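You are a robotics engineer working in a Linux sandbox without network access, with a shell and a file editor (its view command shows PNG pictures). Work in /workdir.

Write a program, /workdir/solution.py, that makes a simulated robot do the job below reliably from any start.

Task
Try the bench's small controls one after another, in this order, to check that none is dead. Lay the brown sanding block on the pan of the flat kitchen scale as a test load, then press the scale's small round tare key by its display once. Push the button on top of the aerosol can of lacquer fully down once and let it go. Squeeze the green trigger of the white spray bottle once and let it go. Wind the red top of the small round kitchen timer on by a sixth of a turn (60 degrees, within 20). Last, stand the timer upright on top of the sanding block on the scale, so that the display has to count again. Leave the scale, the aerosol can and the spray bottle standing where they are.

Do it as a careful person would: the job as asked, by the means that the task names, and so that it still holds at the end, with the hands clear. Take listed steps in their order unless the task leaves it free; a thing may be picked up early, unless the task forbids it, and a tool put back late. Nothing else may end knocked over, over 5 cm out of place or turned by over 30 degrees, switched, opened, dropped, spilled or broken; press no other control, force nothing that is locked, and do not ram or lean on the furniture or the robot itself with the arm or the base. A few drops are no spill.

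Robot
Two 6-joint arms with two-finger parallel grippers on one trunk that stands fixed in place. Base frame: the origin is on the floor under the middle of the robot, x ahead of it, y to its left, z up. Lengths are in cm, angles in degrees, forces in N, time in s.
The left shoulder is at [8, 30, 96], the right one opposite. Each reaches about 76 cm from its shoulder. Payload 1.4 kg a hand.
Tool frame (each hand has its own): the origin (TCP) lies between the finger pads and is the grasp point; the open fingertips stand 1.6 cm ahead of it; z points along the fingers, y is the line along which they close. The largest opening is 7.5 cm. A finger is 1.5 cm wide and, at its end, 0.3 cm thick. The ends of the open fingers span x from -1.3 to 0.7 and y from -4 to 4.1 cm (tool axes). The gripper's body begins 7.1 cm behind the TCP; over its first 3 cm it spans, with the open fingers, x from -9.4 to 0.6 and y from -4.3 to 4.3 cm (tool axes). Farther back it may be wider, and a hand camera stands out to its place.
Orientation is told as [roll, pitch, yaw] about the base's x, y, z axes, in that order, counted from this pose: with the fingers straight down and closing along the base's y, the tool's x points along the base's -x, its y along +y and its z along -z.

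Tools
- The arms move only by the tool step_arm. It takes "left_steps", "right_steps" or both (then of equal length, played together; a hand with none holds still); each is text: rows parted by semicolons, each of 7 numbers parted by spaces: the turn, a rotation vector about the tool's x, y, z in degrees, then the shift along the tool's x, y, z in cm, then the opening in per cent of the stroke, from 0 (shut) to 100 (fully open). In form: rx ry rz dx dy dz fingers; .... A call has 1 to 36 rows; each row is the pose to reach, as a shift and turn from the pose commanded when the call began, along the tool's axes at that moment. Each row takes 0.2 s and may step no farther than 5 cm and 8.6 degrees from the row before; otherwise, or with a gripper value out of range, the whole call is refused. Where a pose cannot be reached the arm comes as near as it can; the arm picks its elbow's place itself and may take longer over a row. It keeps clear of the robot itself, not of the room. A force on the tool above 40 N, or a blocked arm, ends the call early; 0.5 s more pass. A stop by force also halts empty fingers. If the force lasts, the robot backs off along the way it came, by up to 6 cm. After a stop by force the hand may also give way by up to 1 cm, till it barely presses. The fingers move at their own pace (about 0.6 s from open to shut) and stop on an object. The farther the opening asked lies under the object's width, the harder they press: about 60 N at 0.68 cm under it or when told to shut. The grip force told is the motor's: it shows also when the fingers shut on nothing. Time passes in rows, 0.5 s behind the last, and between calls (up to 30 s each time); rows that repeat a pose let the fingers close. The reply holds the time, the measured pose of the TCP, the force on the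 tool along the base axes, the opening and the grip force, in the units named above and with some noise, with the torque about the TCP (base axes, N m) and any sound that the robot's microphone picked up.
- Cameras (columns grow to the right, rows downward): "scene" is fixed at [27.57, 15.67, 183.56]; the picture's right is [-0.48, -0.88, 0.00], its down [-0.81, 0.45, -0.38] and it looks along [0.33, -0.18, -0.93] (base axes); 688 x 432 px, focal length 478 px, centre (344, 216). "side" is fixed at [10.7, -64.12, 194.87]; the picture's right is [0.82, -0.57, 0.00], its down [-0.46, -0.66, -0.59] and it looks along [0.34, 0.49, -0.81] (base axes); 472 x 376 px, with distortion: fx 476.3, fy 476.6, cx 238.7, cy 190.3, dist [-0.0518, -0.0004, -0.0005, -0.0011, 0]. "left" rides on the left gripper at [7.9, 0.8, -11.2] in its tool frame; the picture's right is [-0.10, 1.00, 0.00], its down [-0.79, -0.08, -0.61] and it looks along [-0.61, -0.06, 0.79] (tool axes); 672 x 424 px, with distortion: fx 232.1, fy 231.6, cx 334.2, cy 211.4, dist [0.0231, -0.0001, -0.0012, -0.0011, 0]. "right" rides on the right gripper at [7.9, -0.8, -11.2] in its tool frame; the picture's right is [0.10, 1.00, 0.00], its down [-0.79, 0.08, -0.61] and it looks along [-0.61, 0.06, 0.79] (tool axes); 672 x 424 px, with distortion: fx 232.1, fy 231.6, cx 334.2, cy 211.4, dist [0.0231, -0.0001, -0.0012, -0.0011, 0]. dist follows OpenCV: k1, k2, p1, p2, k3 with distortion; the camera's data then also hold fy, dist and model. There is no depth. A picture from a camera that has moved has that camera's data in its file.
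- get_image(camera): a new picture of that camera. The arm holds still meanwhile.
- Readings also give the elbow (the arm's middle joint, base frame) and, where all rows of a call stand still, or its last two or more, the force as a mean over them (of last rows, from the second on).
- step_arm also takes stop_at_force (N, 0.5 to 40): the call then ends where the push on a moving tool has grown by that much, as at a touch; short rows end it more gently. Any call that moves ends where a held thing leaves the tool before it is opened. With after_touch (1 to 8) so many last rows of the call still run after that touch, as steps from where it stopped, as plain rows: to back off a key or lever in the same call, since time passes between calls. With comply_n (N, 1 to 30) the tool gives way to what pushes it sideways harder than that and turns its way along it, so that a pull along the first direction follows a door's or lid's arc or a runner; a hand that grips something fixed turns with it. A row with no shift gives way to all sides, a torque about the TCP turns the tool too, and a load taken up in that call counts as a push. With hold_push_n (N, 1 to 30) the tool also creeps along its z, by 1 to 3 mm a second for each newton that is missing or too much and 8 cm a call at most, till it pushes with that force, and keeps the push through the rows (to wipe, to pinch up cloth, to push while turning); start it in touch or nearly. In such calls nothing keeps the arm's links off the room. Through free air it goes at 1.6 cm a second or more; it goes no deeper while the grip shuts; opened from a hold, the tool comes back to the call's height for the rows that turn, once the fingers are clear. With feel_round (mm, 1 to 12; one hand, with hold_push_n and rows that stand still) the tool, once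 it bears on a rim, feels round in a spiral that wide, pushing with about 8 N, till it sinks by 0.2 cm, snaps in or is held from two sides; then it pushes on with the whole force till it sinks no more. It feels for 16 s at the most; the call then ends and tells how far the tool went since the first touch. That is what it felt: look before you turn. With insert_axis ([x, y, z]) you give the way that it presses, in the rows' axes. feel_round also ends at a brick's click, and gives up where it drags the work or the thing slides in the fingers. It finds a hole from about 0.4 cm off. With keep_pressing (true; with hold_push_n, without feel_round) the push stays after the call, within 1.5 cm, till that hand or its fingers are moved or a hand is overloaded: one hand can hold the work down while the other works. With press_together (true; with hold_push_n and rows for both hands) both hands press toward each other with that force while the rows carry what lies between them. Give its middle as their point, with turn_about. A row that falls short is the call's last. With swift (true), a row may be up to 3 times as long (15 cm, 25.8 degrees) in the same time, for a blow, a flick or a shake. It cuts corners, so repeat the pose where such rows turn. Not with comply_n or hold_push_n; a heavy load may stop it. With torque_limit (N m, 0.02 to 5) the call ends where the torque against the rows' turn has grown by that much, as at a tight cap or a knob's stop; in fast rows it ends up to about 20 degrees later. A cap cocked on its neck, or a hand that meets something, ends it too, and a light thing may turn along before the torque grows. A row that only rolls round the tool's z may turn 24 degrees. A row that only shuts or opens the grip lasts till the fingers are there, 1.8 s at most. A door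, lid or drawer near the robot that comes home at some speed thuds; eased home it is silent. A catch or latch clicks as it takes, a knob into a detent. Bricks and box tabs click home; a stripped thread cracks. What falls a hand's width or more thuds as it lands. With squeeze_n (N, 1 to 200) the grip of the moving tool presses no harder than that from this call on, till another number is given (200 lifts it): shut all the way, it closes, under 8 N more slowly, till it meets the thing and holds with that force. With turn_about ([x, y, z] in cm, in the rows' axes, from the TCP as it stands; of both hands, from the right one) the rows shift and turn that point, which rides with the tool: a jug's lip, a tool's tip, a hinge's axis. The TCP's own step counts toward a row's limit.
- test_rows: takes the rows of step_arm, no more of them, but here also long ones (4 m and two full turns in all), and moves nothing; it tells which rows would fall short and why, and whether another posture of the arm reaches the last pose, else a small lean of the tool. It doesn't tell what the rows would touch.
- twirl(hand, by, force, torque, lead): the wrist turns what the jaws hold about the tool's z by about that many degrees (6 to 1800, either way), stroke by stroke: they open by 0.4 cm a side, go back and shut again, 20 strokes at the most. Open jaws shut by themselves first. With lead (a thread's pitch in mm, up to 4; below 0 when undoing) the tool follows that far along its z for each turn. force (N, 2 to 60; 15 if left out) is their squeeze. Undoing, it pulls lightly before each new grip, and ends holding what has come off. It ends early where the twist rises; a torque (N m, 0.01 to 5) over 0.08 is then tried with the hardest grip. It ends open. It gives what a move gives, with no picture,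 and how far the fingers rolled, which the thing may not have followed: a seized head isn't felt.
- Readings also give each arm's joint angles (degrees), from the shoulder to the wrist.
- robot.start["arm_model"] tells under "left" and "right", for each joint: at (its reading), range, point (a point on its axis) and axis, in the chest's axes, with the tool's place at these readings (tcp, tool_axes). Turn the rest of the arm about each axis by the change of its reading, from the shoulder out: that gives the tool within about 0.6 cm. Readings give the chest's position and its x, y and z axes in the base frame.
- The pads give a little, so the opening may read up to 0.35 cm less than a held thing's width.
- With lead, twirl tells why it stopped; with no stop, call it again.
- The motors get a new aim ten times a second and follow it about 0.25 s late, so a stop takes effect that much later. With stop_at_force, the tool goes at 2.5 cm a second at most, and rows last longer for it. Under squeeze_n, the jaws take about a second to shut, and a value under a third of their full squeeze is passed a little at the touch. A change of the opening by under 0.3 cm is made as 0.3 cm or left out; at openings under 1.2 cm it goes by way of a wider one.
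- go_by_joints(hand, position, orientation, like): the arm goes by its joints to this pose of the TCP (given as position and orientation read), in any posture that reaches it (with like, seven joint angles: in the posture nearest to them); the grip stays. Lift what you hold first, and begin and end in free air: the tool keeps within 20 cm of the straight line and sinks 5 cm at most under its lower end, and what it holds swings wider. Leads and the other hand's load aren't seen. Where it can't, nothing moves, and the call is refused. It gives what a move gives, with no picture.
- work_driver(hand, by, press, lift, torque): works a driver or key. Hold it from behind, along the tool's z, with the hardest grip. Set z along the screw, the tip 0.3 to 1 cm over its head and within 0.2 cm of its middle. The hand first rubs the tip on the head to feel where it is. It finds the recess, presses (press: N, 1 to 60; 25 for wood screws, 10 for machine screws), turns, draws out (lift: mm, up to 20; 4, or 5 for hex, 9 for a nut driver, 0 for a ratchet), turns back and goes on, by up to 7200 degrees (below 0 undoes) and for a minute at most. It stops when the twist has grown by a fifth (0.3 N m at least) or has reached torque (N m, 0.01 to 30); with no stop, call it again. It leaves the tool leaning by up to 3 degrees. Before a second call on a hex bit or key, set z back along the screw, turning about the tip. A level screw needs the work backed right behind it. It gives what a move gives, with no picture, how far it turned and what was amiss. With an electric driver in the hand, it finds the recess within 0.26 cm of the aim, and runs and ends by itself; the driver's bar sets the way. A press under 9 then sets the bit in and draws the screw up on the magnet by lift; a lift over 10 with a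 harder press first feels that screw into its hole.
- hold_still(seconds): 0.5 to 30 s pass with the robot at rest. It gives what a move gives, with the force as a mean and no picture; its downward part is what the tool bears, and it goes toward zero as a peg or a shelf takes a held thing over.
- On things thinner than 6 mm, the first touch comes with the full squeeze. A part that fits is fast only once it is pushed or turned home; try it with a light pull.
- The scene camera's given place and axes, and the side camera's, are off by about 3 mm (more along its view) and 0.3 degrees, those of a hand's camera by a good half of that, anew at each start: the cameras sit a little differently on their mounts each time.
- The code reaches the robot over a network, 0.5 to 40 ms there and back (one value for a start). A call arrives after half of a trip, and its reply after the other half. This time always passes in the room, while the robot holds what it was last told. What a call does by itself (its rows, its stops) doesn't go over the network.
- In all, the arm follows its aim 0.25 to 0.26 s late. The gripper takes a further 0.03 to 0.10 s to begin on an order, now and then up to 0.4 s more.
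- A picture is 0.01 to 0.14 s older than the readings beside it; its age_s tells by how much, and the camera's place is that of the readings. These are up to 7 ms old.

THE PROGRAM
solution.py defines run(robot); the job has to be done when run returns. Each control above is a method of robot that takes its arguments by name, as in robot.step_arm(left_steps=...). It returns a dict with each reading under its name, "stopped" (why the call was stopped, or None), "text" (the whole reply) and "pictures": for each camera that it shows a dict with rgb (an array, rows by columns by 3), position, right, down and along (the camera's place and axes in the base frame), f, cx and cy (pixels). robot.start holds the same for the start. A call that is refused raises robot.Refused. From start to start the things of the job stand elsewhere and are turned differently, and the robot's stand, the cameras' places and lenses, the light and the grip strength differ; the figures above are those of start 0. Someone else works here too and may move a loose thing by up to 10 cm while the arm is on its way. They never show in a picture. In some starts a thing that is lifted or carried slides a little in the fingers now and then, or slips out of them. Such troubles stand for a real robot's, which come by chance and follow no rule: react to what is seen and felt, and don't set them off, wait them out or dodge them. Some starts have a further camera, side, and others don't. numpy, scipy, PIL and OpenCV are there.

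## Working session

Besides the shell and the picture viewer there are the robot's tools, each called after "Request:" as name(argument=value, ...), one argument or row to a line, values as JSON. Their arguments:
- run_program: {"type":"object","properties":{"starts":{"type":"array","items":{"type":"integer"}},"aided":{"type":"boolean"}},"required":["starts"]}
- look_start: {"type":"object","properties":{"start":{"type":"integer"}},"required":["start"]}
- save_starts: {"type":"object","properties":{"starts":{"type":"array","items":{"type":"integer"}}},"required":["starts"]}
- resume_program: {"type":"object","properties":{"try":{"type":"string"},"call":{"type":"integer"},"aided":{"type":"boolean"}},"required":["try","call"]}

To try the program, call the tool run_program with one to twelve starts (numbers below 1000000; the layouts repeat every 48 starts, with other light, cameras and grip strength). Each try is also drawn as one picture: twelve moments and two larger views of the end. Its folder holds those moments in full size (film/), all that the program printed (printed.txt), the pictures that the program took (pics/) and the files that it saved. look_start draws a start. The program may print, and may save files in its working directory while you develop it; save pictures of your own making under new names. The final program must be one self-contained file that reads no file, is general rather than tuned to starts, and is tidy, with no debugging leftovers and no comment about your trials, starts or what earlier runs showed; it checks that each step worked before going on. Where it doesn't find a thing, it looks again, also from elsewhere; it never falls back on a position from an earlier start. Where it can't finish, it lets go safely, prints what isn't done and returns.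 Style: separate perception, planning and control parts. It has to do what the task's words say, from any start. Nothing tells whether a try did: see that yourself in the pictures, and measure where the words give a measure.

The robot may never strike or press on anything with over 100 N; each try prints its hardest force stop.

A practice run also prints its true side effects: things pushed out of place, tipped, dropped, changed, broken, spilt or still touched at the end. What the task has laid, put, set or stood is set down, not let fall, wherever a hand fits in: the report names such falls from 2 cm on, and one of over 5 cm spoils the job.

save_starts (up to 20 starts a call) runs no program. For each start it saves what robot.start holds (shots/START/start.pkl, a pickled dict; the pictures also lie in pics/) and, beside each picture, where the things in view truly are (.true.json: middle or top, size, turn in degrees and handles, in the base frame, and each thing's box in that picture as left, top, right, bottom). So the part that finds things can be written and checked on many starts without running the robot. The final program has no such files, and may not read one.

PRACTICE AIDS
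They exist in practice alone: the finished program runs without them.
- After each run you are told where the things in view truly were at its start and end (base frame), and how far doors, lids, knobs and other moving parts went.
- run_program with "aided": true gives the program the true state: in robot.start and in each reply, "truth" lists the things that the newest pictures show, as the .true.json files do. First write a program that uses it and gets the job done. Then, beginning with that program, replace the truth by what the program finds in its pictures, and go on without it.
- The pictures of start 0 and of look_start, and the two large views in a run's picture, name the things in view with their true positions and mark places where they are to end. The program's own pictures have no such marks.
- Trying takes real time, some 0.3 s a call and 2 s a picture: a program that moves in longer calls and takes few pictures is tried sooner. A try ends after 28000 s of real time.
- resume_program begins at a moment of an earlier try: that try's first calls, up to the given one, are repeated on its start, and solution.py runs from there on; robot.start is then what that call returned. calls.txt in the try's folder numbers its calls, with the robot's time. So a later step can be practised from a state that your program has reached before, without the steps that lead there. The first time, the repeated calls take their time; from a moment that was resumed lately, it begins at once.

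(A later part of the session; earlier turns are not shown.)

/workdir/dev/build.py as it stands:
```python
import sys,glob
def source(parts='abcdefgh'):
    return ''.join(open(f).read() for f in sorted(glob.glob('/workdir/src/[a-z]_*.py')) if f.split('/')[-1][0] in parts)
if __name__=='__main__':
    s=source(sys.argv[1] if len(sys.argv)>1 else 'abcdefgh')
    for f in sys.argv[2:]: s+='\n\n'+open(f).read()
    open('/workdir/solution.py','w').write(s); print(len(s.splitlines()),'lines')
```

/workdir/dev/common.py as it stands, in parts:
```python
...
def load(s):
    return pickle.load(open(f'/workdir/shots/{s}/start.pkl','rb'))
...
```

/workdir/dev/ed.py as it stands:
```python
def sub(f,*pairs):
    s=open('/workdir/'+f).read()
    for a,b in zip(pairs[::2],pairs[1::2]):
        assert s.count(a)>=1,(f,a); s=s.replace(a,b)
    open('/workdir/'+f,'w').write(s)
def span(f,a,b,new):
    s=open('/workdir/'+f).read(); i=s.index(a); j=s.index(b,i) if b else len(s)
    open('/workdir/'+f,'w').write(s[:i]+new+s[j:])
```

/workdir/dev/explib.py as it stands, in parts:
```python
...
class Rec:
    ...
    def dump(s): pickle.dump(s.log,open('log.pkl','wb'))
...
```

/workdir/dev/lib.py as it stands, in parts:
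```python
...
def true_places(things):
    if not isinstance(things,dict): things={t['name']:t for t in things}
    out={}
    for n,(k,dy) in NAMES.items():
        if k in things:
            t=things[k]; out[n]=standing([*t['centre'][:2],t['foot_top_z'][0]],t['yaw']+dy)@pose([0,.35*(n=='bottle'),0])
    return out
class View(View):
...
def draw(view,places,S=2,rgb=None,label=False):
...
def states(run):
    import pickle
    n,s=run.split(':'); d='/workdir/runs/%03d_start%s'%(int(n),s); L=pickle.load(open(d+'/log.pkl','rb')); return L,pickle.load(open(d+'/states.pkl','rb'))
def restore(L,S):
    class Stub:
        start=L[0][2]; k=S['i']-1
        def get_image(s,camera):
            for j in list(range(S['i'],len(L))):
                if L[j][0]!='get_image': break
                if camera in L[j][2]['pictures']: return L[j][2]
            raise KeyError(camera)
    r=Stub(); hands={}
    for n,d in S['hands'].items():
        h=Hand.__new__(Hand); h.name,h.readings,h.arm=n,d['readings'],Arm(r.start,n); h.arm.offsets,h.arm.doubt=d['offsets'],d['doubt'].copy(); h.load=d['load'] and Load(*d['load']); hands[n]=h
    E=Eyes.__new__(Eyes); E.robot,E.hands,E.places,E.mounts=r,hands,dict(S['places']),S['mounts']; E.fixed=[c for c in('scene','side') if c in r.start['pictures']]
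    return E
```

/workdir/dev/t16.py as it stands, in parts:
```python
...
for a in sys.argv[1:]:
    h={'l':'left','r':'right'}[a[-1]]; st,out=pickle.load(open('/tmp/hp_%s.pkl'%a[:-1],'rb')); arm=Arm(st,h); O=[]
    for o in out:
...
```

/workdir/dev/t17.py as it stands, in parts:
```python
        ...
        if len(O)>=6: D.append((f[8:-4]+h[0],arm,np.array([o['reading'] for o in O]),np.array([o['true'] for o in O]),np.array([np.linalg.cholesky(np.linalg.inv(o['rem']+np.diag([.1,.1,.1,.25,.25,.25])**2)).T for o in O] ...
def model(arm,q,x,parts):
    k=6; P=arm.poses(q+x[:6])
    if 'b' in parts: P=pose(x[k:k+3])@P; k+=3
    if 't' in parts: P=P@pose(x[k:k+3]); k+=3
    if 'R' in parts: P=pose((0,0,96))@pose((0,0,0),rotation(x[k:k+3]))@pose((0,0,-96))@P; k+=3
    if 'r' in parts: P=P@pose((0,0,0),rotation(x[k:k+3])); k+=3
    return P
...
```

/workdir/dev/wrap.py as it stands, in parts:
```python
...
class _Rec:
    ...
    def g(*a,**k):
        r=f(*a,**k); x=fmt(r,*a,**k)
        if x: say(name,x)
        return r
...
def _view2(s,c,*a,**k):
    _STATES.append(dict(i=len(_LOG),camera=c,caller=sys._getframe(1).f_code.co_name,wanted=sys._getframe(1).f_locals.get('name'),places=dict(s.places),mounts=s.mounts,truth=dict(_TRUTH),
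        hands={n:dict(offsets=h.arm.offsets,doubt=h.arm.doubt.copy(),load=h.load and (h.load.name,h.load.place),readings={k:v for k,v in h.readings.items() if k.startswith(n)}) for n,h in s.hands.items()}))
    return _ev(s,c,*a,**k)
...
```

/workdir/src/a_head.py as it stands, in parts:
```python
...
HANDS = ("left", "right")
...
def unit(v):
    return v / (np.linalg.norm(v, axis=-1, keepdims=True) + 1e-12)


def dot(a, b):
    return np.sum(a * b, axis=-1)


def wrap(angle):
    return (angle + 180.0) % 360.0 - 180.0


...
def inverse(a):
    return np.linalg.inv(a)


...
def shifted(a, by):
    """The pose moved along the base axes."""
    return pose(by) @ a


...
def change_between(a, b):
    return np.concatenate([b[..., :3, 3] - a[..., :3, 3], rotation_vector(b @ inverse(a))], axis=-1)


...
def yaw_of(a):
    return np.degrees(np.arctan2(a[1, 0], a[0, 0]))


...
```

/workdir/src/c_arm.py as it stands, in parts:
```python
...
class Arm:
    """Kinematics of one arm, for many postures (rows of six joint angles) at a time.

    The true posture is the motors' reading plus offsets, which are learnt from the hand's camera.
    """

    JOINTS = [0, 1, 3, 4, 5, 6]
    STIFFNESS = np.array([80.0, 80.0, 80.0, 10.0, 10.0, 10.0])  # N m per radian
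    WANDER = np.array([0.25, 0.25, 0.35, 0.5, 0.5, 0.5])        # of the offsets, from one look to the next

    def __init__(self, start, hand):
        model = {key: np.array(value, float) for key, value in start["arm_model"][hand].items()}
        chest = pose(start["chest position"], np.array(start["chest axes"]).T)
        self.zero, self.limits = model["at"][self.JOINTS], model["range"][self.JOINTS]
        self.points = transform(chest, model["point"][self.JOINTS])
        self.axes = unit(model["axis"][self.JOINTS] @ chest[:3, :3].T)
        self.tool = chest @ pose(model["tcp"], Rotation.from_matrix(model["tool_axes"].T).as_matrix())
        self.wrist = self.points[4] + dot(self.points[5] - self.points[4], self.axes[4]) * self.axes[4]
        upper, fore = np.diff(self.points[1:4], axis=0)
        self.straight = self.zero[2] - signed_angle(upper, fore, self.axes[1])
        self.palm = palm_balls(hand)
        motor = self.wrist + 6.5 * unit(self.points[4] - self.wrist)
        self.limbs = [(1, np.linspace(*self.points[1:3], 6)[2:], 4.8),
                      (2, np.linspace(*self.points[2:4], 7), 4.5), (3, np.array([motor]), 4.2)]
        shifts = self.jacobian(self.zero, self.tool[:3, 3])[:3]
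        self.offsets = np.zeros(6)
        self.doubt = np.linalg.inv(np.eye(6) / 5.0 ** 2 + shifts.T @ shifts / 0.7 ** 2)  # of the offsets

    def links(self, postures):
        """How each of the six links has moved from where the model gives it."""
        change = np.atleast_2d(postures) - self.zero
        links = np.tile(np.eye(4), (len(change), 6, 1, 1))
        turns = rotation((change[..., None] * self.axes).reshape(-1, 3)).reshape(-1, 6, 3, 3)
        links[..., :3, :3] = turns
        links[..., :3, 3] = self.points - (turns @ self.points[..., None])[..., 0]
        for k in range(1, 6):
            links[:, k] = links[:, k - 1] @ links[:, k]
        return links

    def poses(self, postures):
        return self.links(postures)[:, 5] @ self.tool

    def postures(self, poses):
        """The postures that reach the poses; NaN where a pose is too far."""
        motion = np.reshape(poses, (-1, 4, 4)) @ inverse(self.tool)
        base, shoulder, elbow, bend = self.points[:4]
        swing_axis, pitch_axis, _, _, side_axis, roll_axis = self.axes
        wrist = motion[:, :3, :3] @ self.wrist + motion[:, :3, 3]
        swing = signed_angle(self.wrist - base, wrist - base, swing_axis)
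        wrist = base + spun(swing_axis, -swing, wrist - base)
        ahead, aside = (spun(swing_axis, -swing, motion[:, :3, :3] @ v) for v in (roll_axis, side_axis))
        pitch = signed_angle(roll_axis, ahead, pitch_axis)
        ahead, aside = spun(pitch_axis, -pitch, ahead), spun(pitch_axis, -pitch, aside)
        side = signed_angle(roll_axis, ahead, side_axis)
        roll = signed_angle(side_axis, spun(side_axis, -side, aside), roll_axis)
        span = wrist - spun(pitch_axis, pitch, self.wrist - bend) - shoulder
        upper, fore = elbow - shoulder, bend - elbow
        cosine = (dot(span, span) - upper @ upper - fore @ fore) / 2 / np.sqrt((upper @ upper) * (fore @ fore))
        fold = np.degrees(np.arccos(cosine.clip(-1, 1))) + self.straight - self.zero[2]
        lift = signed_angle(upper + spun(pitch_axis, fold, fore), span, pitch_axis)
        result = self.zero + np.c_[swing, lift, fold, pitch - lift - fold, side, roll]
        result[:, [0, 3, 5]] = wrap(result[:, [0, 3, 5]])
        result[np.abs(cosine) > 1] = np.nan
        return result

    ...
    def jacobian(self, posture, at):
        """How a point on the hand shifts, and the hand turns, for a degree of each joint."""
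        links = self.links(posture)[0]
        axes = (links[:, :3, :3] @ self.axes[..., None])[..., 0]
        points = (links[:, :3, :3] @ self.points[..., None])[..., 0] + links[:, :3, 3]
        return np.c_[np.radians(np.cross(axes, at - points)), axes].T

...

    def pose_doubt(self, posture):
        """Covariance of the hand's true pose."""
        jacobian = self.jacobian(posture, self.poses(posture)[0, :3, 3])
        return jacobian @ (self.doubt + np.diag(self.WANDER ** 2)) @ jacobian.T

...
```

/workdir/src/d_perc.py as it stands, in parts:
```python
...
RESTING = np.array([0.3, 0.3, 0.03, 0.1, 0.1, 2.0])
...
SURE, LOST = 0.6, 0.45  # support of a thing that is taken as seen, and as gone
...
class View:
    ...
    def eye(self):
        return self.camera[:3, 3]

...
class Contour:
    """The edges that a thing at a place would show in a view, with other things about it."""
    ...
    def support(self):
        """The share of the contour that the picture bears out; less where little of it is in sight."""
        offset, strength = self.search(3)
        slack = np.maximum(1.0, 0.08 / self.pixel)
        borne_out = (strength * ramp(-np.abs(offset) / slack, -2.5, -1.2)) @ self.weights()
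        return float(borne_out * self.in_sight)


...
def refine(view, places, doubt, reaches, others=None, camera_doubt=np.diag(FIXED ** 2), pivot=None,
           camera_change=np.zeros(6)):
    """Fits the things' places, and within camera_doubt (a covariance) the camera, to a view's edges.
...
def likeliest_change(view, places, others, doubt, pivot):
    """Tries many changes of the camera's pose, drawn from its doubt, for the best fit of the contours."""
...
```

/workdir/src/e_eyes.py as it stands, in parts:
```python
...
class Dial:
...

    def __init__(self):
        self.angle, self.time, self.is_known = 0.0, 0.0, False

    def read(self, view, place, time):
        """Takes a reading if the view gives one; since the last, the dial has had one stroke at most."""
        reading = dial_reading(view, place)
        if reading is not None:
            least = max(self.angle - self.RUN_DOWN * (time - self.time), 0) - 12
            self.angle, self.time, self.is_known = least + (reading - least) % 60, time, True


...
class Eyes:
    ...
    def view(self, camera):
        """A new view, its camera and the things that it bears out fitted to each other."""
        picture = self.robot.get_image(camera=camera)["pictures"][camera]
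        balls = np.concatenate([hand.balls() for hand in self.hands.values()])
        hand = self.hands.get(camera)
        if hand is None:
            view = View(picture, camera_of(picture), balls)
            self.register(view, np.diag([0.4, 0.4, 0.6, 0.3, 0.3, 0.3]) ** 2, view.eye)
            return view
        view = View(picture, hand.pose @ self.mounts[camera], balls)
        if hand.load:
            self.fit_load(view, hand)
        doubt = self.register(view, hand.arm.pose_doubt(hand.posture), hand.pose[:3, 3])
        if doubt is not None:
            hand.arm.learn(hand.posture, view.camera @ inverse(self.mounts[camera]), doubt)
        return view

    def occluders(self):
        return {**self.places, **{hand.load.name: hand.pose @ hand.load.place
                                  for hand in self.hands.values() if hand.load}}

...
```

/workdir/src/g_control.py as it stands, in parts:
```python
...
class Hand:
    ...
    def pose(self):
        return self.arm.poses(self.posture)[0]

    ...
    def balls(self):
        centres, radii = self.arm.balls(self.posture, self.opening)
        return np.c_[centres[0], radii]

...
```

```bash
cd /workdir/dev; export OMP_NUM_THREADS=1; cat > t18.py <<'E'
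exec(open('t17.py').read().split('def model')[0])
def model(arm,q,x,kind,g):
    w=x*[0,0,0,1,1,1] if 'w' in kind else x
    s=arm.poses(arm.zero)[0,:3,3]-arm.poses(arm.zero+w)[0,:3,3]
    links=arm.links(q); tcp=arm.poses(q)[:,:3,3]
    off=np.tile(x,(len(q),1))
    if 'g' in kind:
        pts=(links[:,:,:3,:3]@arm.points[...,None])[...,0]+links[:,:,:3,3]
        way=np.c_[np.cos(np.radians(q[:,0])),np.sin(np.radians(q[:,0]))*1,0*q[:,0]]
        way=unit((pts[:,3]-pts[:,0])*[1,1,0])
        hand=(tcp+pts[:,3]*2)/3
        for j in(1,2,3): off[:,j]+=g[j-1]*dot(hand-pts[:,j],way)/30+g[j+2]
    P=arm.poses(q+off)
    if 's' in kind:
        R=links[:,0,:3,:3]; P[:,:3,3]+=R@s
    else: P=pose(s)@P
    return P
def fit(kind,g):
    tot=[];X=[]
    for name,arm,q,T,W in D:
        f=lambda x:np.r_[(W@change_between(model(arm,q,x,kind,g),T)[...,None]).ravel(),x/[.6,.6,.6,5,5,5]]
        x=np.zeros(6)
        for _ in range(2):
            r=f(x); J=np.array([f(x+1e-3*e)-r for e in np.eye(6)]).T/1e-3; x=x-np.linalg.lstsq(J,r,rcond=None)[0]
        tot.append(f(x)); X.append(x)
    return tot,np.array(X)
def show(kind,g=np.zeros(6)):
    tot,X=fit(kind,g); print(repr(kind),'chi',np.sqrt((np.concatenate([t[:-6].reshape(-1,6) for t in tot])**2).mean(0)),'mean',X.mean(0),'sd',X.std(0),g)
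for k in('a','w','ws'): show(k)
r=least_squares(lambda g:np.concatenate(fit('wg',g)[0]),np.zeros(6),diff_step=None,max_nfev=4); show('wg',r.x)
E
python3 t18.py
```

```text
'a' chi [1.44 1.56 1.5  1.1  1.46 0.82] mean [-0.09  0.51 -0.34  0.76 -0.28 -0.19] sd [0.35 0.26 0.61 2.83 1.34 2.47] [0. 0. 0. 0. 0. 0.]
'w' chi [1.4  1.4  1.54 1.19 1.37 0.82] mean [-0.04  0.12  0.15  0.57 -0.23 -0.16] sd [0.22 0.21 0.25 2.57 1.26 2.5 ] [0. 0. 0. 0. 0. 0.]
'ws' chi [1.63 2.82 1.57 1.28 1.37 0.87] mean [-0.13  0.08  0.27  0.44 -0.29 -0.22] sd [0.37 0.39 0.56 2.49 1.26 2.44] [0. 0. 0. 0. 0. 0.]
'wg' chi [1.3  1.38 1.35 1.17 1.26 0.8 ] mean [-0.03 -0.    0.    0.62 -0.18 -0.13] sd [0.22 0.2  0.22 2.55 1.26 2.5 ] [ 0.46 -0.59  2.72 -0.66  0.71 -0.21]
```

```bash
cd /workdir/dev; export OMP_NUM_THREADS=1; python3 - <<'E'
s=open('t18.py').read()
s=s.replace("s=arm.poses(arm.zero)[0,:3,3]-arm.poses(arm.zero+w)[0,:3,3]","z=np.array([0,0,90,90,90,0.]) if 'H' in kind else arm.zero*[0,1,1,1,1,1] if 'h' in kind else arm.zero\n    s=arm.poses(z)[0,:3,3]-arm.poses(z+w)[0,:3,3]")
s=s.replace("('a','w','ws')","('wh','wH','ah')").replace("'wg'","'wgh'")
s+='''
for k,g in(('wh',np.zeros(6)),('wgh',r.x)):
  tot,X=fit(k,g); R=np.concatenate([change_between(model(arm,q,x,k,g),T) for (name,arm,q,T,W),x in zip(D,X)]); print(k,R.std(0),np.percentile(np.abs(R),95,axis=0))
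print(D[0][1].poses([0,0,90,90,90,0.]))
'''
open('t18.py','w').write(s)
E
python3 t18.py
```

```text
'wh' chi [1.33 1.37 1.53 1.16 1.36 0.82] mean [-0.08  0.1   0.18  0.55 -0.26 -0.18] sd [0.15 0.23 0.28 2.55 1.26 2.49] [0. 0. 0. 0. 0. 0.]
'wH' chi [1.33 1.37 1.53 1.16 1.36 0.82] mean [-0.08  0.1   0.17  0.56 -0.26 -0.18] sd [0.15 0.23 0.27 2.55 1.26 2.49] [0. 0. 0. 0. 0. 0.]
'ah' chi [1.43 1.46 1.46 1.07 1.47 0.82] mean [-0.09  0.49 -0.27  0.72 -0.29 -0.19] sd [0.36 0.31 0.42 2.67 1.35 2.5 ] [0. 0. 0. 0. 0. 0.]
'wgh' chi [1.21 1.36 1.33 1.14 1.25 0.8 ] mean [-0.07 -0.    0.    0.58 -0.21 -0.15] sd [0.15 0.21 0.26 2.53 1.26 2.49] [ 0.46 -0.59  2.7  -0.65  0.71 -0.17]
wh [0.22 0.18 0.21 0.39 0.6  0.43] [0.54 0.32 0.45 0.78 1.28 0.82]
wgh [0.2  0.18 0.19 0.37 0.57 0.43] [0.47 0.32 0.39 0.78 1.21 0.83]
[[[ -1.     0.     0.    28.09]
  [  0.     1.    -0.    29.99]
  [ -0.    -0.    -1.   104.38]
  [  0.     0.     0.     1.  ]]]
```

```bash
cd /workdir/dev; export OMP_NUM_THREADS=1; cp -r ../src ../src_v1; cat > /tmp/e1.py <<'E'
import sys; sys.path.insert(0,'/workdir/dev')
from ed import *
f='src/c_arm.py'
span(f,'    The true posture is','    def __init__','''    The true posture is the motors' reading plus offsets, which are learnt from the hand's camera.
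    The wrist's offsets are large and lasting, but with the arm at HOME its TCP is read true.
    """

    JOINTS = [0, 1, 3, 4, 5, 6]
    HOME = np.array([0.0, 0.0, 90.0, 90.0, 90.0, 0.0])
    WRIST = np.array([0.0, 0.0, 0.0, 1.0, 1.0, 1.0])
    STIFFNESS = np.array([80.0, 80.0, 80.0, 10.0, 10.0, 10.0])  # N m per radian
    LASTING = np.array([0.7, 0.7, 0.7, 1.0, 1.0, 1.0])          # the offsets' share that is kept from look to look
    WANDER = np.array([0.2, 0.25, 0.3, 0.5, 0.5, 0.5])          # and what comes anew

''')
span(f,'        shifts = self.jacobian(self.zero','    def links','''        self.offsets, self.doubt = np.zeros(6), np.diag((4.5 * self.WRIST) ** 2)
        self.shift = np.zeros(3)  # of the whole arm, making up for the wrist's offsets

''')
sub(f,'''        for k in range(1, 6):
            links[:, k] =''','''        links[:, 0, :3, 3] += self.shift
        for k in range(1, 6):
            links[:, k] =''','motion = np.reshape(poses, (-1, 4, 4)) @ inverse(self.tool)','motion = shifted(np.reshape(poses, (-1, 4, 4)), -self.shift) @ inverse(self.tool)')
s=open('/workdir/'+f).read(); s=s[:s.index('    def pose_doubt')]+'''    def sensitivity(self, posture):
        """How the hand's true pose changes for a degree of each offset."""
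        here, home = (self.jacobian(q, self.poses(q)[0, :3, 3]) for q in (posture, self.HOME))
        here[:3] -= home[:3] * self.WRIST
        return here

    def pose_doubt(self, posture):
        """Covariance of the hand's true pose."""
        sensitivity = self.sensitivity(posture)
        return sensitivity @ self.doubt @ sensitivity.T + np.diag(1e-4 * np.ones(6))

    def age(self):
        """Lets what was learnt at the last look fade."""
        self.offsets = self.LASTING * self.offsets
        self.doubt = np.outer(self.LASTING, self.LASTING) * self.doubt + np.diag(self.WANDER ** 2)

    def learn(self, reading, seen, doubt):
        """Corrects the offsets: with the motors at this reading, the hand was seen at a pose."""
        for _ in range(3):
            posture = reading + self.offsets
            undo = np.linalg.pinv(self.sensitivity(posture), rcond=0.01)
            self.offsets = self.offsets + undo @ change_between(self.poses(posture)[0], seen)
            read, true = self.poses([self.HOME, self.HOME + self.WRIST * self.offsets])[:, :3, 3]
            self.shift = read - true
        self.doubt = undo @ doubt @ undo.T

'''
open('/workdir/'+f,'w').write(s)
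sub('src/e_eyes.py','hand.arm.learn(hand.posture,','hand.arm.learn(hand.reading,','''        view = View(picture, hand.pose @ self''','''        hand.arm.age()
        view = View(picture, hand.pose @ self''')
sub('dev/wrap.py','doubt=h.arm.doubt.copy()','shift=h.arm.shift,doubt=h.arm.doubt.copy()')
sub('dev/lib.py',"d['offsets'],d['doubt'].copy();","d['offsets'],d['doubt'].copy(); h.arm.shift=d.get('shift',np.zeros(3));")
E
python3 /tmp/e1.py
cat > t19.py <<'E'
from lib import *
import sys,pickle
for run in sys.argv[1:]:
    L,SS=states(run); HP={o['i']:o for o in pickle.load(open('/tmp/hp_%s.pkl'%run,'rb'))[1]}
    arms={h:Arm(L[0][2],h) for h in HANDS}; places={}; out=[]; last={}
    for S in SS:
        E=restore(L,S)
        for h in HANDS: E.hands[h].arm=arms[h]
        for n,p in S['places'].items():
            if n not in places or np.linalg.norm(p[:3,3]-places[n][:3,3])>1.6: places[n]=p
        for n in set(places)-set(S['places']): del places[n]
        E.places=places; c=S['camera']
        if c in HANDS: pre=E.hands[c].pose
        v=E.view(c); o=HP.get(S['i'])
        if o and c in HANDS:
            w=S['wanted'] if S['caller']=='look' else None; h=E.hands[c]
            first=last.get(c) is None or np.abs(last[c]-h.reading).max()>25; last[c]=h.reading
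            if w and w in o['P'] and o['s']>.55 and np.linalg.norm(o['P'][w][:3,3]-places[w][:3,3])<2:
                sup=Contour(v,w,places[w],E.occluders()).support()
                if sup<LOST: print('  lost',run,S['i'],w,'%.2f'%sup)
                out.append((w,first,np.r_[change_between(pre,o['true']),change_between(o['pred'],o['true']),places[w][:2,3]-o['P'][w][:2,3],S['places'][w][:2,3]-o['P'][w][:2,3],sup]))
    pickle.dump(out,open('/tmp/rp_%s.pkl'%run,'wb'))
E
cat > t20.py <<'E'
import glob,pickle,numpy as np
np.set_printoptions(precision=2,suppress=True,linewidth=200)
G={}
for f in glob.glob('/tmp/rp_*.pkl'):
    for w,first,x in pickle.load(open(f,'rb')): G.setdefault((w,bool(first)),[]).append(x)
for k,v in sorted(G.items()):
    v=np.array(v); r=np.sqrt((v**2).mean(0)); print(k,len(v),'new',r[:6],'max',np.abs(v[:,:3]).max(0),'old',r[6:12],'map new',r[12:14],'old',r[14:16],'sup %.2f'%v[:,16].mean())
E
time (python3 t19.py 23:0 23:1 23:7 24:2 24:3 24:4 24:5 25:6 25:9 25:10 25:11 &  python3 t19.py 24:8 24:12 24:14 24:20 25:15 25:16 25:17 25:18 25:19 25:21 25:22; wait); python3 t20.py
```

```text
  lost 25:9 32 block 0.32
  lost 25:11 39 block 0.30
  lost 25:11 46 block 0.37
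  lost 25:11 50 block 0.12
  lost 25:21 98 bottle 0.39
  lost 25:21 102 bottle 0.13
  lost 25:21 106 bottle 0.09
('block', False) 71 new [0.21 0.15 0.13 0.33 0.38 0.38] max [0.56 0.38 0.49] old [0.4  0.26 0.18 0.33 0.47 0.72] map new [0.24 0.14] old [0.37 0.27] sup 0.86
('block', True) 41 new [0.31 0.24 0.3  0.81 0.46 0.37] max [0.78 0.54 0.62] old [0.65 0.63 0.82 0.71 0.5  0.62] map new [0.2  0.12] old [0.32 0.34] sup 0.91
('bottle', False) 40 new [0.41 0.12 0.28 0.51 0.98 0.67] max [0.76 0.25 0.81] old [0.86 0.59 0.92 0.88 0.7  0.74] map new [0.31 0.12] old [0.36 0.26] sup 0.65
('bottle', True) 26 new [0.44 0.14 0.47 0.56 0.64 0.58] max [0.95 0.33 0.83] old [0.85 0.56 0.86 0.71 0.63 0.73] map new [0.29 0.11] old [0.32 0.28] sup 0.70
('can', False) 31 new [0.18 0.19 0.11 0.35 0.52 0.55] max [0.57 0.51 0.26] old [0.33 0.41 0.13 0.32 0.47 0.42] map new [0.2  0.17] old [0.32 0.31] sup 0.91
('can', True) 23 new [0.21 0.26 0.16 0.49 0.5  0.44] max [0.44 0.65 0.42] old [0.45 0.55 0.21 0.62 0.45 0.35] map new [0.11 0.12] old [0.34 0.28] sup 0.93
('scale', False) 42 new [0.13 0.16 0.12 0.23 0.55 0.34] max [0.3 0.4 0.4] old [0.48 0.28 0.14 0.29 0.56 0.51] map new [0.13 0.12] old [0.34 0.26] sup 0.97
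('scale', True) 33 new [0.22 0.26 0.17 0.55 0.39 0.32] max [0.59 0.44 0.54] old [0.52 0.39 0.41 0.51 0.46 0.67] map new [0.17 0.12] old [0.34 0.26] sup 0.97
('timer', False) 221 new [0.36 0.27 0.11 0.39 0.81 0.74] max [0.99 0.82 0.3 ] old [0.52 0.36 0.14 0.4  0.9  0.77] map new [0.37 0.27] old [0.46 0.28] sup 0.78
('timer', True) 177 new [0.22 0.24 0.17 0.41 0.7  0.55] max [0.55 0.55 0.96] old [0.49 0.35 0.22 0.4  0.72 0.43] map new [0.28 0.24] old [0.45 0.32] sup 0.76
real	2m54.216s
user	5m22.708s
sys	0m3.588s
```

```bash
cd /workdir/dev; export OMP_NUM_THREADS=1; cat > t21.py <<'E'
from lib import *
import sys,pickle
# replays a run's views with the present code, and draws some
ims=[]
for a in sys.argv[1:]:
    run,want=a.split('#'); want=[int(x) for x in want.split(',')]
    L,SS=states(run); arms={h:Arm(L[0][2],h) for h in HANDS}; places={}
    for S in SS:
        if S['i']>max(want): break
        E=restore(L,S)
        for h in HANDS: E.hands[h].arm=arms[h]
        for n,p in S['places'].items():
            if n not in places or np.linalg.norm(p[:3,3]-places[n][:3,3])>1.6: places[n]=p
        for n in set(places)-set(S['places']): del places[n]
        E.places=places; c=S['camera']
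        if S['i'] in want:
            p=L[S['i']][2]['pictures'][c]; h=E.hands.get(c)
            ims.append(cv2.resize(draw(View(p,h.pose@E.mounts[c]) if h else View(p),E.occluders(),1,label=True),(672,424)))
        v=E.view(c)
        if S['i'] in want: ims.append(cv2.resize(draw(v,E.occluders(),1,label=True),(672,424))); print(a,h and h.arm.offsets)
cv2.imwrite('../out/z.png',np.vstack([np.hstack(ims[i:i+2]) for i in range(0,len(ims),2)])[...,::-1])
E
python3 t21.py '25:21#98' '25:9#32' '25:11#39'; sed -n '/#21 /,/lay_block ==/p' ../runs/025_start11/out.txt | grep -v "view s\|set_fingers (7\|settle" | cut -c1-160
```

```text
25:21#98 [ 0.02  0.01  0.09  7.2  -0.89  2.81]
25:9#32 [-0.26  0.2   0.12  6.61 -0.19 -2.69]
25:11#39 [-0.26  0.42 -0.21  0.35 -0.26 -6.07]
 34.5 #21 set_fingers (0,) 6.08 T bl[46.3, 8.6, 81.5]|167,0 ti[57.1, 23.1, 81.7]|43,0 0.0 -0.0 -0.0 -0.0
 36.4 #22 follow l 1 (46.6,8.6,85.3 az-12 t40) lag [ 0.2 -0.1  0.1 -0.2 -0.4  0.1]
 41.9 #23 follow l 2 (57.2,-5.5,87.1 az-30 t40) lag [ 0.2 -0.1  0.4 -0.6 -0.5  0.3]
 43.2 #25 view left sc0.93 ca0.50 bo0.35 bl0.70 d=[ 0.2  0.3 -0.   0.   0.   0.4] load bl(57.4,-5.3,82.4|149 lean5)
 43.2 #25 look ok sc(55.2,-5.1,80.0|0)  T bl[57.1, -5.0, 84.0]|150,6 ti[57.1, 23.1, 81.7]|43,0 0.0 -0.0 -0.0 -0.0
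 43.2 #25 TROUBLE Failure('the pose is out of reach') bl[57.1, -5.0, 84.0]|150,6 ti[57.1, 23.1, 81.7]|43,0 0.0 -0.0 -0.0 -0.0
 45.4 #26 follow l 1 (57.3,-5.2,86.0 az-30 t40) lag [ 0.4 -0.3  0.2 -0.7 -1.1  0. ]
 50.9 #28 follow l 2 (55.0,-3.9,92.1 az-30 t40) lag [-0.3  0.2 -0.5  0.6  0.8 -0. ]
 57.2 #29 follow l 1 (32.0,36.0,108.0 az-22 t43) lag [-0.   0.2 -0.2  0.   0.5  0.2]
 57.2 #32 view left sc0.91 ti0.63 ca0.67 bo0.56 st0.65 bl0.63 d=[-0.  -0.3  0.1 -0.8 -0.2 -0.6]
 57.2 #33 view right sc0.89 ti0.92 ca0.58 bo0.87 st0.69 bl0.78 d=[ 0.   0.  -0.   0.  -0.1  0. ]
 57.2 #33 survey sc(55.0,-5.3,80.0|0) ti(57.6,23.0,80.0|0) ca(65.1,-23.2,80.0|0) bo(50.3,-31.3,80.0|0) st(48.2,20.0,80.0|179) bl(57.7,-5.5,81.6|150 lean7)
 66.4 #34 follow l 1 (54.8,-3.8,90.6 az-29 t47) lag [-0.1  0.1  0.1 -0.   0.3  0. ]
 66.4 #35 view left sc0.91 ca0.46 bo0.23 bl0.45 d=[ 0.3  0.2  0.2  1.  -0.7  0.4]
 66.4 #37 search bottle bo(50.3,-31.2,80.0|0)
 66.4 #37 look ok bl(57.8,-5.5,81.6|151 lean6)  T bl[57.3, -5.2, 83.3]|150,0 ti[57.1, 23.1, 81.7]|43,0 0.0 -0.0 -0.0 -0.0
 78.3 #38 follow l 2 (57.5,-5.4,84.9 az-28 t46) lag [-0.  -0.   0.1  0.  -0.1  0.3]
 78.3 #39 view left sc0.92 ca0.35 bo0.60 bl0.31 d=[-0.  -0.1 -0.1 -0.4  0.1  0. ]
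 78.3 #41 search block bl(57.7,-5.4,81.8|149)
 78.3 #41 look NO bl(57.7,-5.4,81.8|149)  T bl[57.3, -5.2, 83.3]|150,0 ti[57.1, 23.1, 81.7]|43,0 0.0 -0.0 -0.0 -0.0
 84.1 #42 follow l 2 (54.9,-4.0,90.5 az-28 t47) lag [-0.2 -0.  -0.4  0.2  0.2 -0.2]
 86.0 #43 follow l 1 (55.3,-3.9,90.9 az-30 t45) lag [ 0.  -0.   0.2  0.  -0.3  0.1]
 86.0 #44 view left sc0.86 ca0.53 bo0.28 bl0.67 d=[-0.2 -0.  -0.   0.5  0.1  0.1]
 86.0 #44 look ok bl(57.7,-5.4,81.8|149)  T bl[57.3, -5.2, 83.3]|150,0 ti[57.1, 23.1, 81.7]|43,0 0.0 -0.0 -0.0 -0.0
 90.3 #45 follow l 2 (57.7,-5.4,85.0 az-30 t45) lag [ 0.1 -0.1  0.1 -0.2 -0.1  0.1]
 90.3 #46 view left sc0.92 ca0.32 bo0.60 bl0.56 d=[ 0.2  0.   0.1 -0.5 -0.3  0.2]
 90.3 #46 look ok bl(57.7,-5.4,81.8|149)  T bl[57.3, -5.2, 83.3]|150,0 ti[57.1, 23.1, 81.7]|43,0 0.0 -0.0 -0.0 -0.0
 94.7 #50 view left sc0.92 ca0.23 bo0.52 bl0.66 d=[ 0.   0.1 -0.2 -0.1  0.2  0. ]
 94.7 #50 look ok bl(57.7,-5.4,81.8|150)  T bl[57.3, -5.2, 83.3]|150,0 ti[57.1, 23.1, 81.7]|43,0 0.0 -0.0 -0.0 -0.0
 97.8 #51 set_fingers (0,) 6.11 T bl[57.4, -5.1, 83.3]|150,0 ti[57.1, 23.1, 81.7]|43,0 0.0 -0.0 -0.0 -0.0
 99.7 #52 follow l 1 (57.7,-5.3,86.8 az-30 t44) lag [ 0.   0.  -0.1 -0.2 -0.1  0.2]
101.3 #53 follow l 1 (57.3,-5.0,87.0 az-29 t45) lag [ 0.1  0.  -0.2  0.1  0.3  0.1]
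101.3 #54 view left sc0.94 bo0.60 bl0.65 d=[-0.1  0.  -0.1  0.2  0.1  0.1] load bl(57.1,-5.1,83.5|150)
101.3 #54 look ok sc(55.3,-5.2,80.0|0)  T bl[56.9, -4.8, 85.1]|150,0 ti[57.1, 23.1, 81.7]|43,0 0.0 -0.0 -0.0 -0.0
104.6 #55 follow l 2 (57.2,-5.0,84.6 az-29 t45) lag [ 0.1  0.1  0.2 -0.3 -0.4  0.1]
110.1 #57 follow l 2 (54.7,-3.6,90.4 az-29 t45) lag [-0.1  0.  -0.4  0.2  0.4 -0.2]
110.1 #58 view left sc0.92 ca0.48 bo0.40 bl0.68 d=[-0.   0.1  0.1  0.3 -0.   0. ]
110.1 #58 look ok bl(57.2,-5.1,81.8|149)  T bl[57.0, -4.9, 83.3]|150,0 ti[57.1, 23.1, 81.7]|43,0 0.0 -0.0 -0.0 -0.0
110.1 #58 lay_block ========== DONE
```

View /workdir/out/z.png

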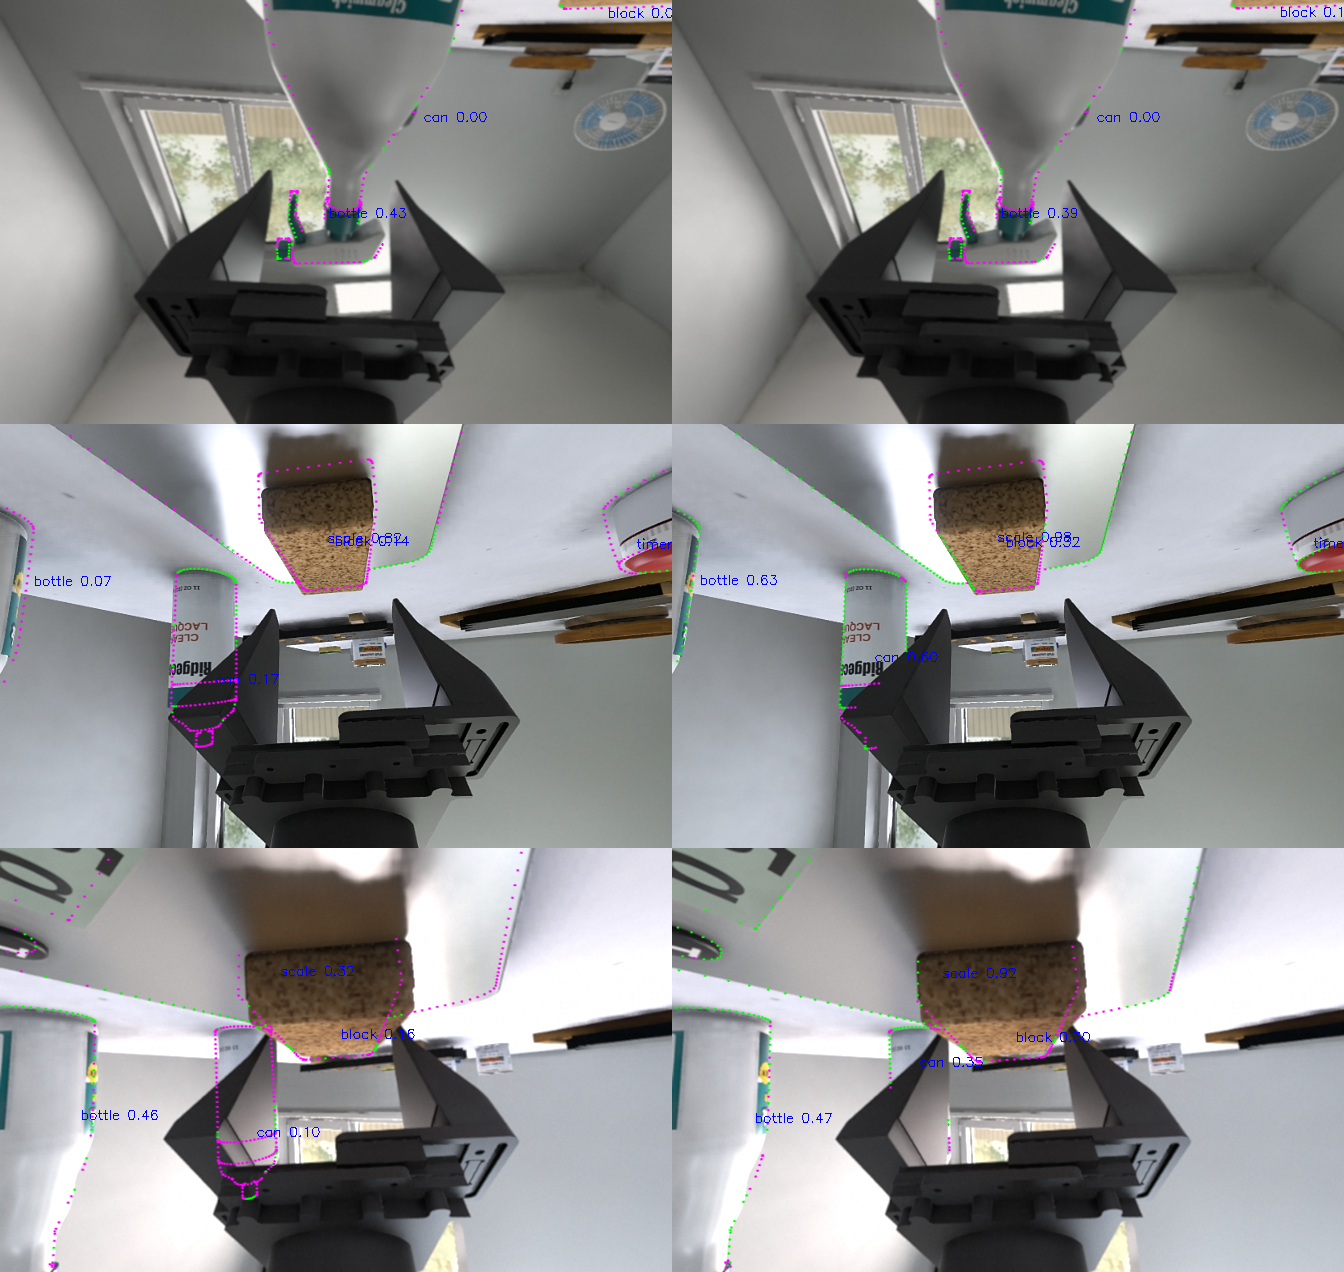

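```bash
cd /workdir/dev; export OMP_NUM_THREADS=1; cat > t22.py <<'E'
exec(open('t21.py').read().replace("        v=E.view(c)\n","        if S['i'] in want: break\n        v=E.view(c)\n").split("        if S['i'] in want: ims")[0])
h.arm.age(); ims=[]; w=S['wanted']; print(np.sqrt(np.diag(h.arm.pose_doubt(h.posture))),E.places[w][:3,3],yaw_of(E.places[w]),true_places(S['truth'])[w][:3,3],yaw_of(true_places(S['truth'])[w]))
for d in (h.arm.pose_doubt(h.posture),4*h.arm.pose_doubt(h.posture),np.diag([1,1,1,2,2,2.])**2):
    v=View(p,h.pose@E.mounts[h.name],np.concatenate([x.balls() for x in E.hands.values()])); c0=v.camera
    ch={w:E.places[w]}; o=E.occluders()
    c=likeliest_change(v,ch,o,d,h.pose[:3,3]); f,_=refine(v,ch,RESTING,(8,5,3,3),o,d,h.pose[:3,3],c)
    print(c,change_between(h.pose,v.camera@inverse(E.mounts[h.name])),change_between(ch[w],f[w]),Contour(v,w,f[w],o).support())
    ims.append(draw(v,f,3)[:900,720:1440])
ims[1]=cv2.resize((v.maps[2][:300,240:480,None]*[255,255,255]).astype(np.uint8),None,fx=3,fy=3)
cv2.imwrite('../out/z.png',np.hstack(ims)[...,::-1])
E
python3 t22.py '25:21#98'
```

```text
[0.25 0.14 0.38 0.59 0.69 0.56] [ 45.41 -25.84  80.  ] 1.2599143750241828 [ 45.08 -25.95  80.  ] 4.0
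[ 0.02 -0.   -0.32  0.08  0.54  0.11] [-0.09 -0.01 -0.52  0.05  0.78  0.07] [ 0.29 -0.    0.   -0.    0.01  0.05] 0.5735627382808364
[ 0.03  0.02 -0.31  0.17  0.59  0.07] [-0.39 -0.03 -0.74 -0.08  0.88 -0.02] [ 0.18 -0.01  0.   -0.    0.01  0.9 ] 0.5881601580166791
[-0.21  0.29 -0.56  0.01  0.6  -3.27] [-0.18  0.12 -0.85  0.61 -1.29 -0.42] [ 0.02 -0.01  0.   -0.    0.    0.49] 0.707993866890032
```

View /workdir/out/z.png

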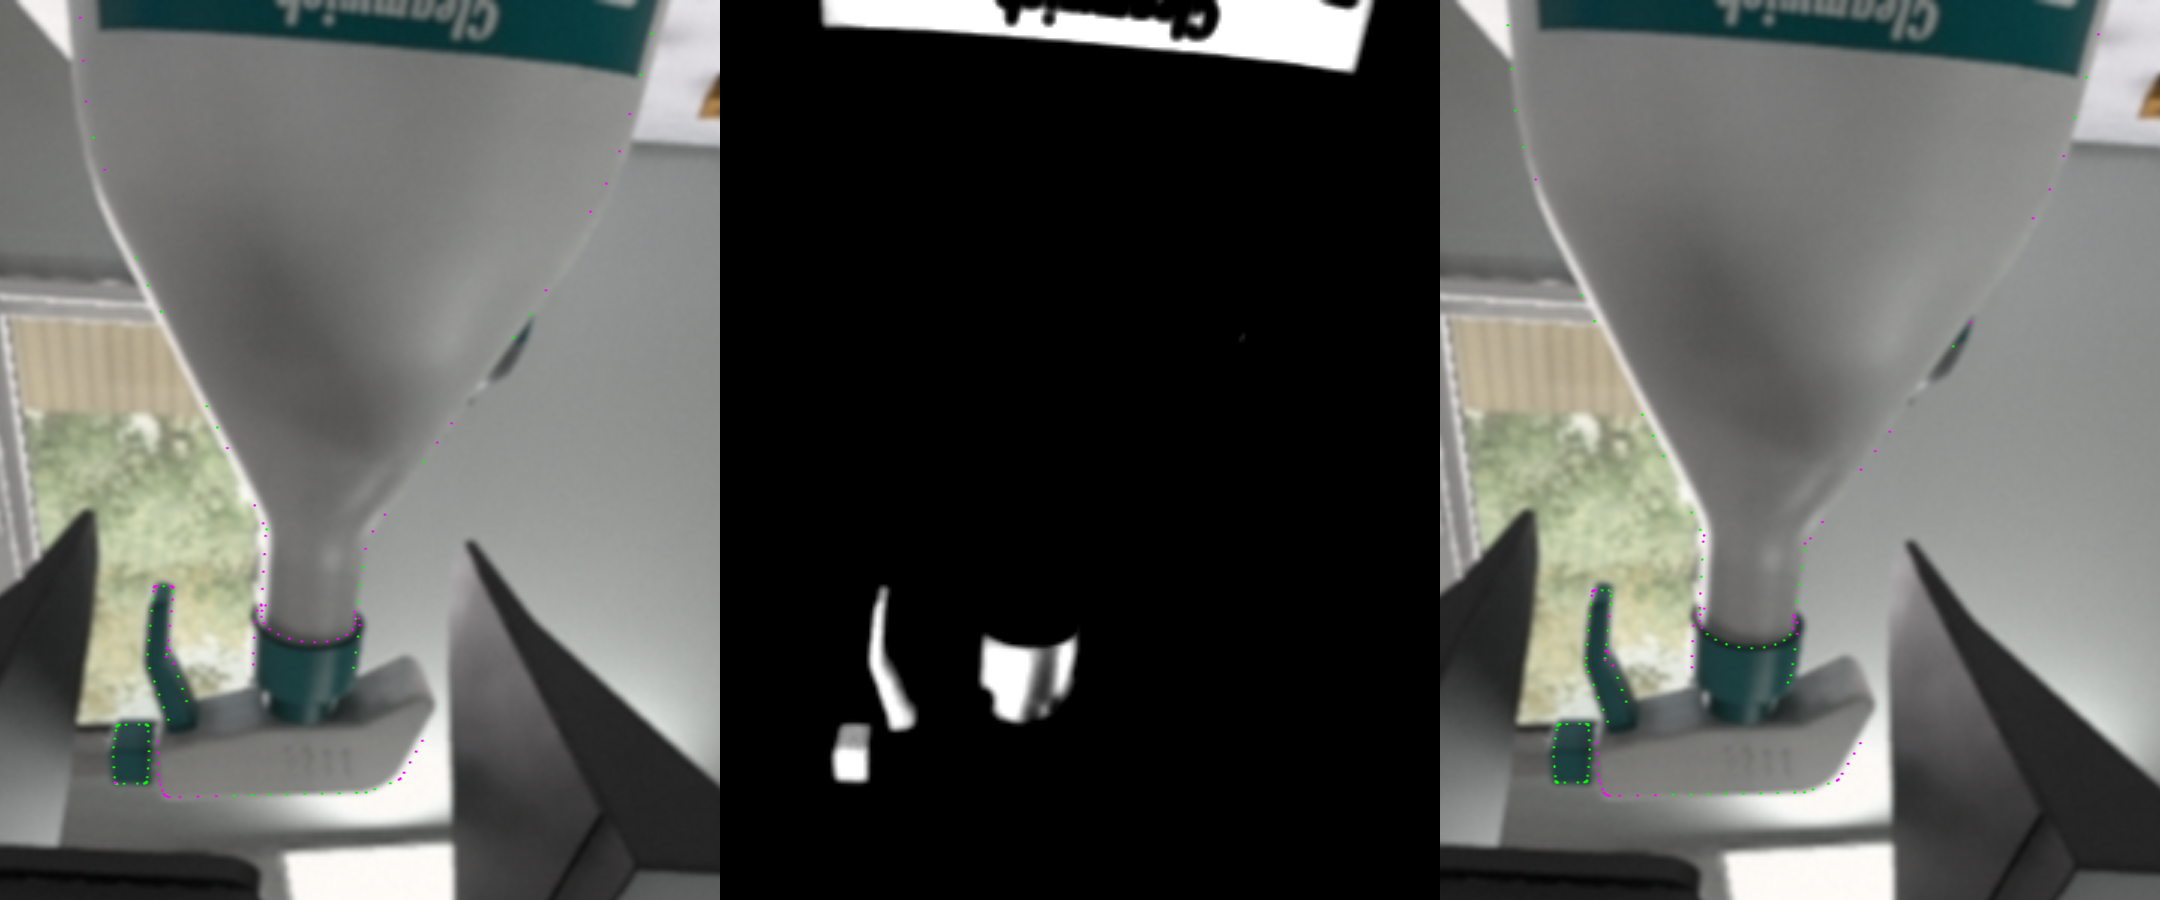

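```bash
cd /workdir/dev; export OMP_NUM_THREADS=1; cat > t23.py <<'E'
from lib import *
import sys,pickle
for run in sys.argv[1:]:
    L,SS=states(run); arms={h:Arm(L[0][2],h) for h in HANDS}; places={}; out=[]; rng=np.random.default_rng(1); nt=0
    for S in SS:
        E=restore(L,S)
        for h in HANDS: E.hands[h].arm=arms[h]
        for n,p in S['places'].items():
            if n not in places or np.linalg.norm(p[:3,3]-places[n][:3,3])>1.6: places[n]=p
        for n in set(places)-set(S['places']): del places[n]
        E.places=places; c=S['camera']; w=S['wanted'] if S['caller']=='look' and c in HANDS else None
        nt+=w=='timer'
        if w and (w!='timer' or nt%4==0) and np.linalg.norm(true_places(S['truth'])[w][:3,3]-places[w][:3,3])<1:
            h=E.hands[c]; import copy; a=copy.deepcopy(h.arm); a.age(); d=a.pose_doubt(h.posture)
            v=View(L[S['i']][2]['pictures'][c],h.pose@E.mounts[c],np.concatenate([x.balls() for x in E.hands.values()])); c0=v.camera
            for r in(0,rng.uniform(2.5,5),rng.uniform(5,10)):
                an=rng.uniform(0,7); q=shifted(places[w],[r*np.cos(an),r*np.sin(an),0]); o={**E.occluders(),w:q}; row=[]
                for g in(1,6):
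                    v.camera=c0; ch=likeliest_change(v,{w:q},o,g*d,h.pose[:3,3]); f,_=refine(v,{w:q},RESTING,(8,5,3,3),o,g*d,h.pose[:3,3],ch); row.append(Contour(v,w,f[w],o).support())
                out.append((w,r,*row))
        E.view(c)
    pickle.dump(out,open('/tmp/fp_%s.pkl'%run,'wb'))
E
time (python3 t23.py 23:0 23:1 23:7 24:2 24:3 24:4 24:5 25:6 25:9 25:10 25:11 &  python3 t23.py 24:8 24:12 24:14 24:20 25:15 25:16 25:17 25:18 25:19 25:21 25:22; wait); python3 - <<'E'
import glob,pickle,numpy as np
np.set_printoptions(precision=2,suppress=True,linewidth=200)
G={}
for f in glob.glob('/tmp/fp_*.pkl'):
    for w,r,a,b in pickle.load(open(f,'rb')): G.setdefault((w,0 if r==0 else 1 if r<5 else 2),[]).append((a,b))
for k,v in sorted(G.items()):
    v=np.sort(np.array(v),axis=0); print(k,len(v),*([v[:8,0],v[:8,1]] if k[1]==0 else [v[-8:,0],v[-8:,1]]))
E
```

```text
('block', 0) 112 [0.4  0.4  0.42 0.56 0.58 0.61 0.62 0.65] [0.4  0.43 0.43 0.56 0.59 0.62 0.63 0.65]
('block', 1) 112 [0.42 0.46 0.46 0.52 0.61 0.63 0.65 0.7 ] [0.76 0.82 0.87 0.91 0.96 0.99 0.99 1.  ]
('block', 2) 112 [0.28 0.29 0.31 0.31 0.31 0.32 0.35 0.36] [0.39 0.4  0.4  0.4  0.4  0.42 0.45 0.52]
('bottle', 0) 66 [0.56 0.58 0.59 0.6  0.62 0.62 0.62 0.63] [0.56 0.6  0.61 0.61 0.61 0.62 0.63 0.63]
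('bottle', 1) 66 [0.31 0.31 0.33 0.33 0.33 0.35 0.41 0.59] [0.64 0.65 0.67 0.72 0.72 0.74 0.75 0.75]
('bottle', 2) 66 [0.21 0.23 0.24 0.25 0.26 0.27 0.27 0.3 ] [0.26 0.27 0.27 0.29 0.34 0.35 0.5  0.53]
('can', 0) 55 [0.68 0.7  0.8  0.86 0.87 0.9  0.9  0.9 ] [0.69 0.69 0.69 0.86 0.88 0.9  0.9  0.91]
('can', 1) 55 [0.64 0.64 0.65 0.65 0.65 0.67 0.71 0.71] [0.69 0.71 0.71 0.71 0.72 0.92 0.93 0.95]
('can', 2) 55 [0.41 0.42 0.43 0.43 0.44 0.47 0.48 0.58] [0.5  0.53 0.57 0.58 0.59 0.6  0.62 0.63]
('scale', 0) 75 [0.44 0.85 0.86 0.87 0.92 0.93 0.93 0.94] [0.86 0.86 0.88 0.88 0.92 0.93 0.93 0.94]
('scale', 1) 75 [0.44 0.44 0.44 0.45 0.45 0.45 0.46 0.82] [0.68 0.82 0.84 0.86 0.89 0.93 0.97 0.98]
('scale', 2) 75 [0.23 0.23 0.24 0.25 0.26 0.32 0.32 0.33] [0.37 0.41 0.43 0.49 0.52 0.6  0.7  0.73]
('timer', 0) 90 [0.62 0.66 0.66 0.67 0.67 0.67 0.69 0.69] [0.65 0.65 0.67 0.67 0.68 0.68 0.68 0.68]
('timer', 1) 90 [0.62 0.75 0.76 0.78 0.8  0.83 0.87 0.89] [0.85 0.85 0.85 0.85 0.88 0.89 0.89 0.89]
('timer', 2) 90 [0.46 0.46 0.48 0.51 0.51 0.58 0.58 0.6 ] [0.51 0.51 0.51 0.52 0.53 0.57 0.58 0.6 ]
real	4m5.140s
user	7m27.570s
sys	0m8.727s
```

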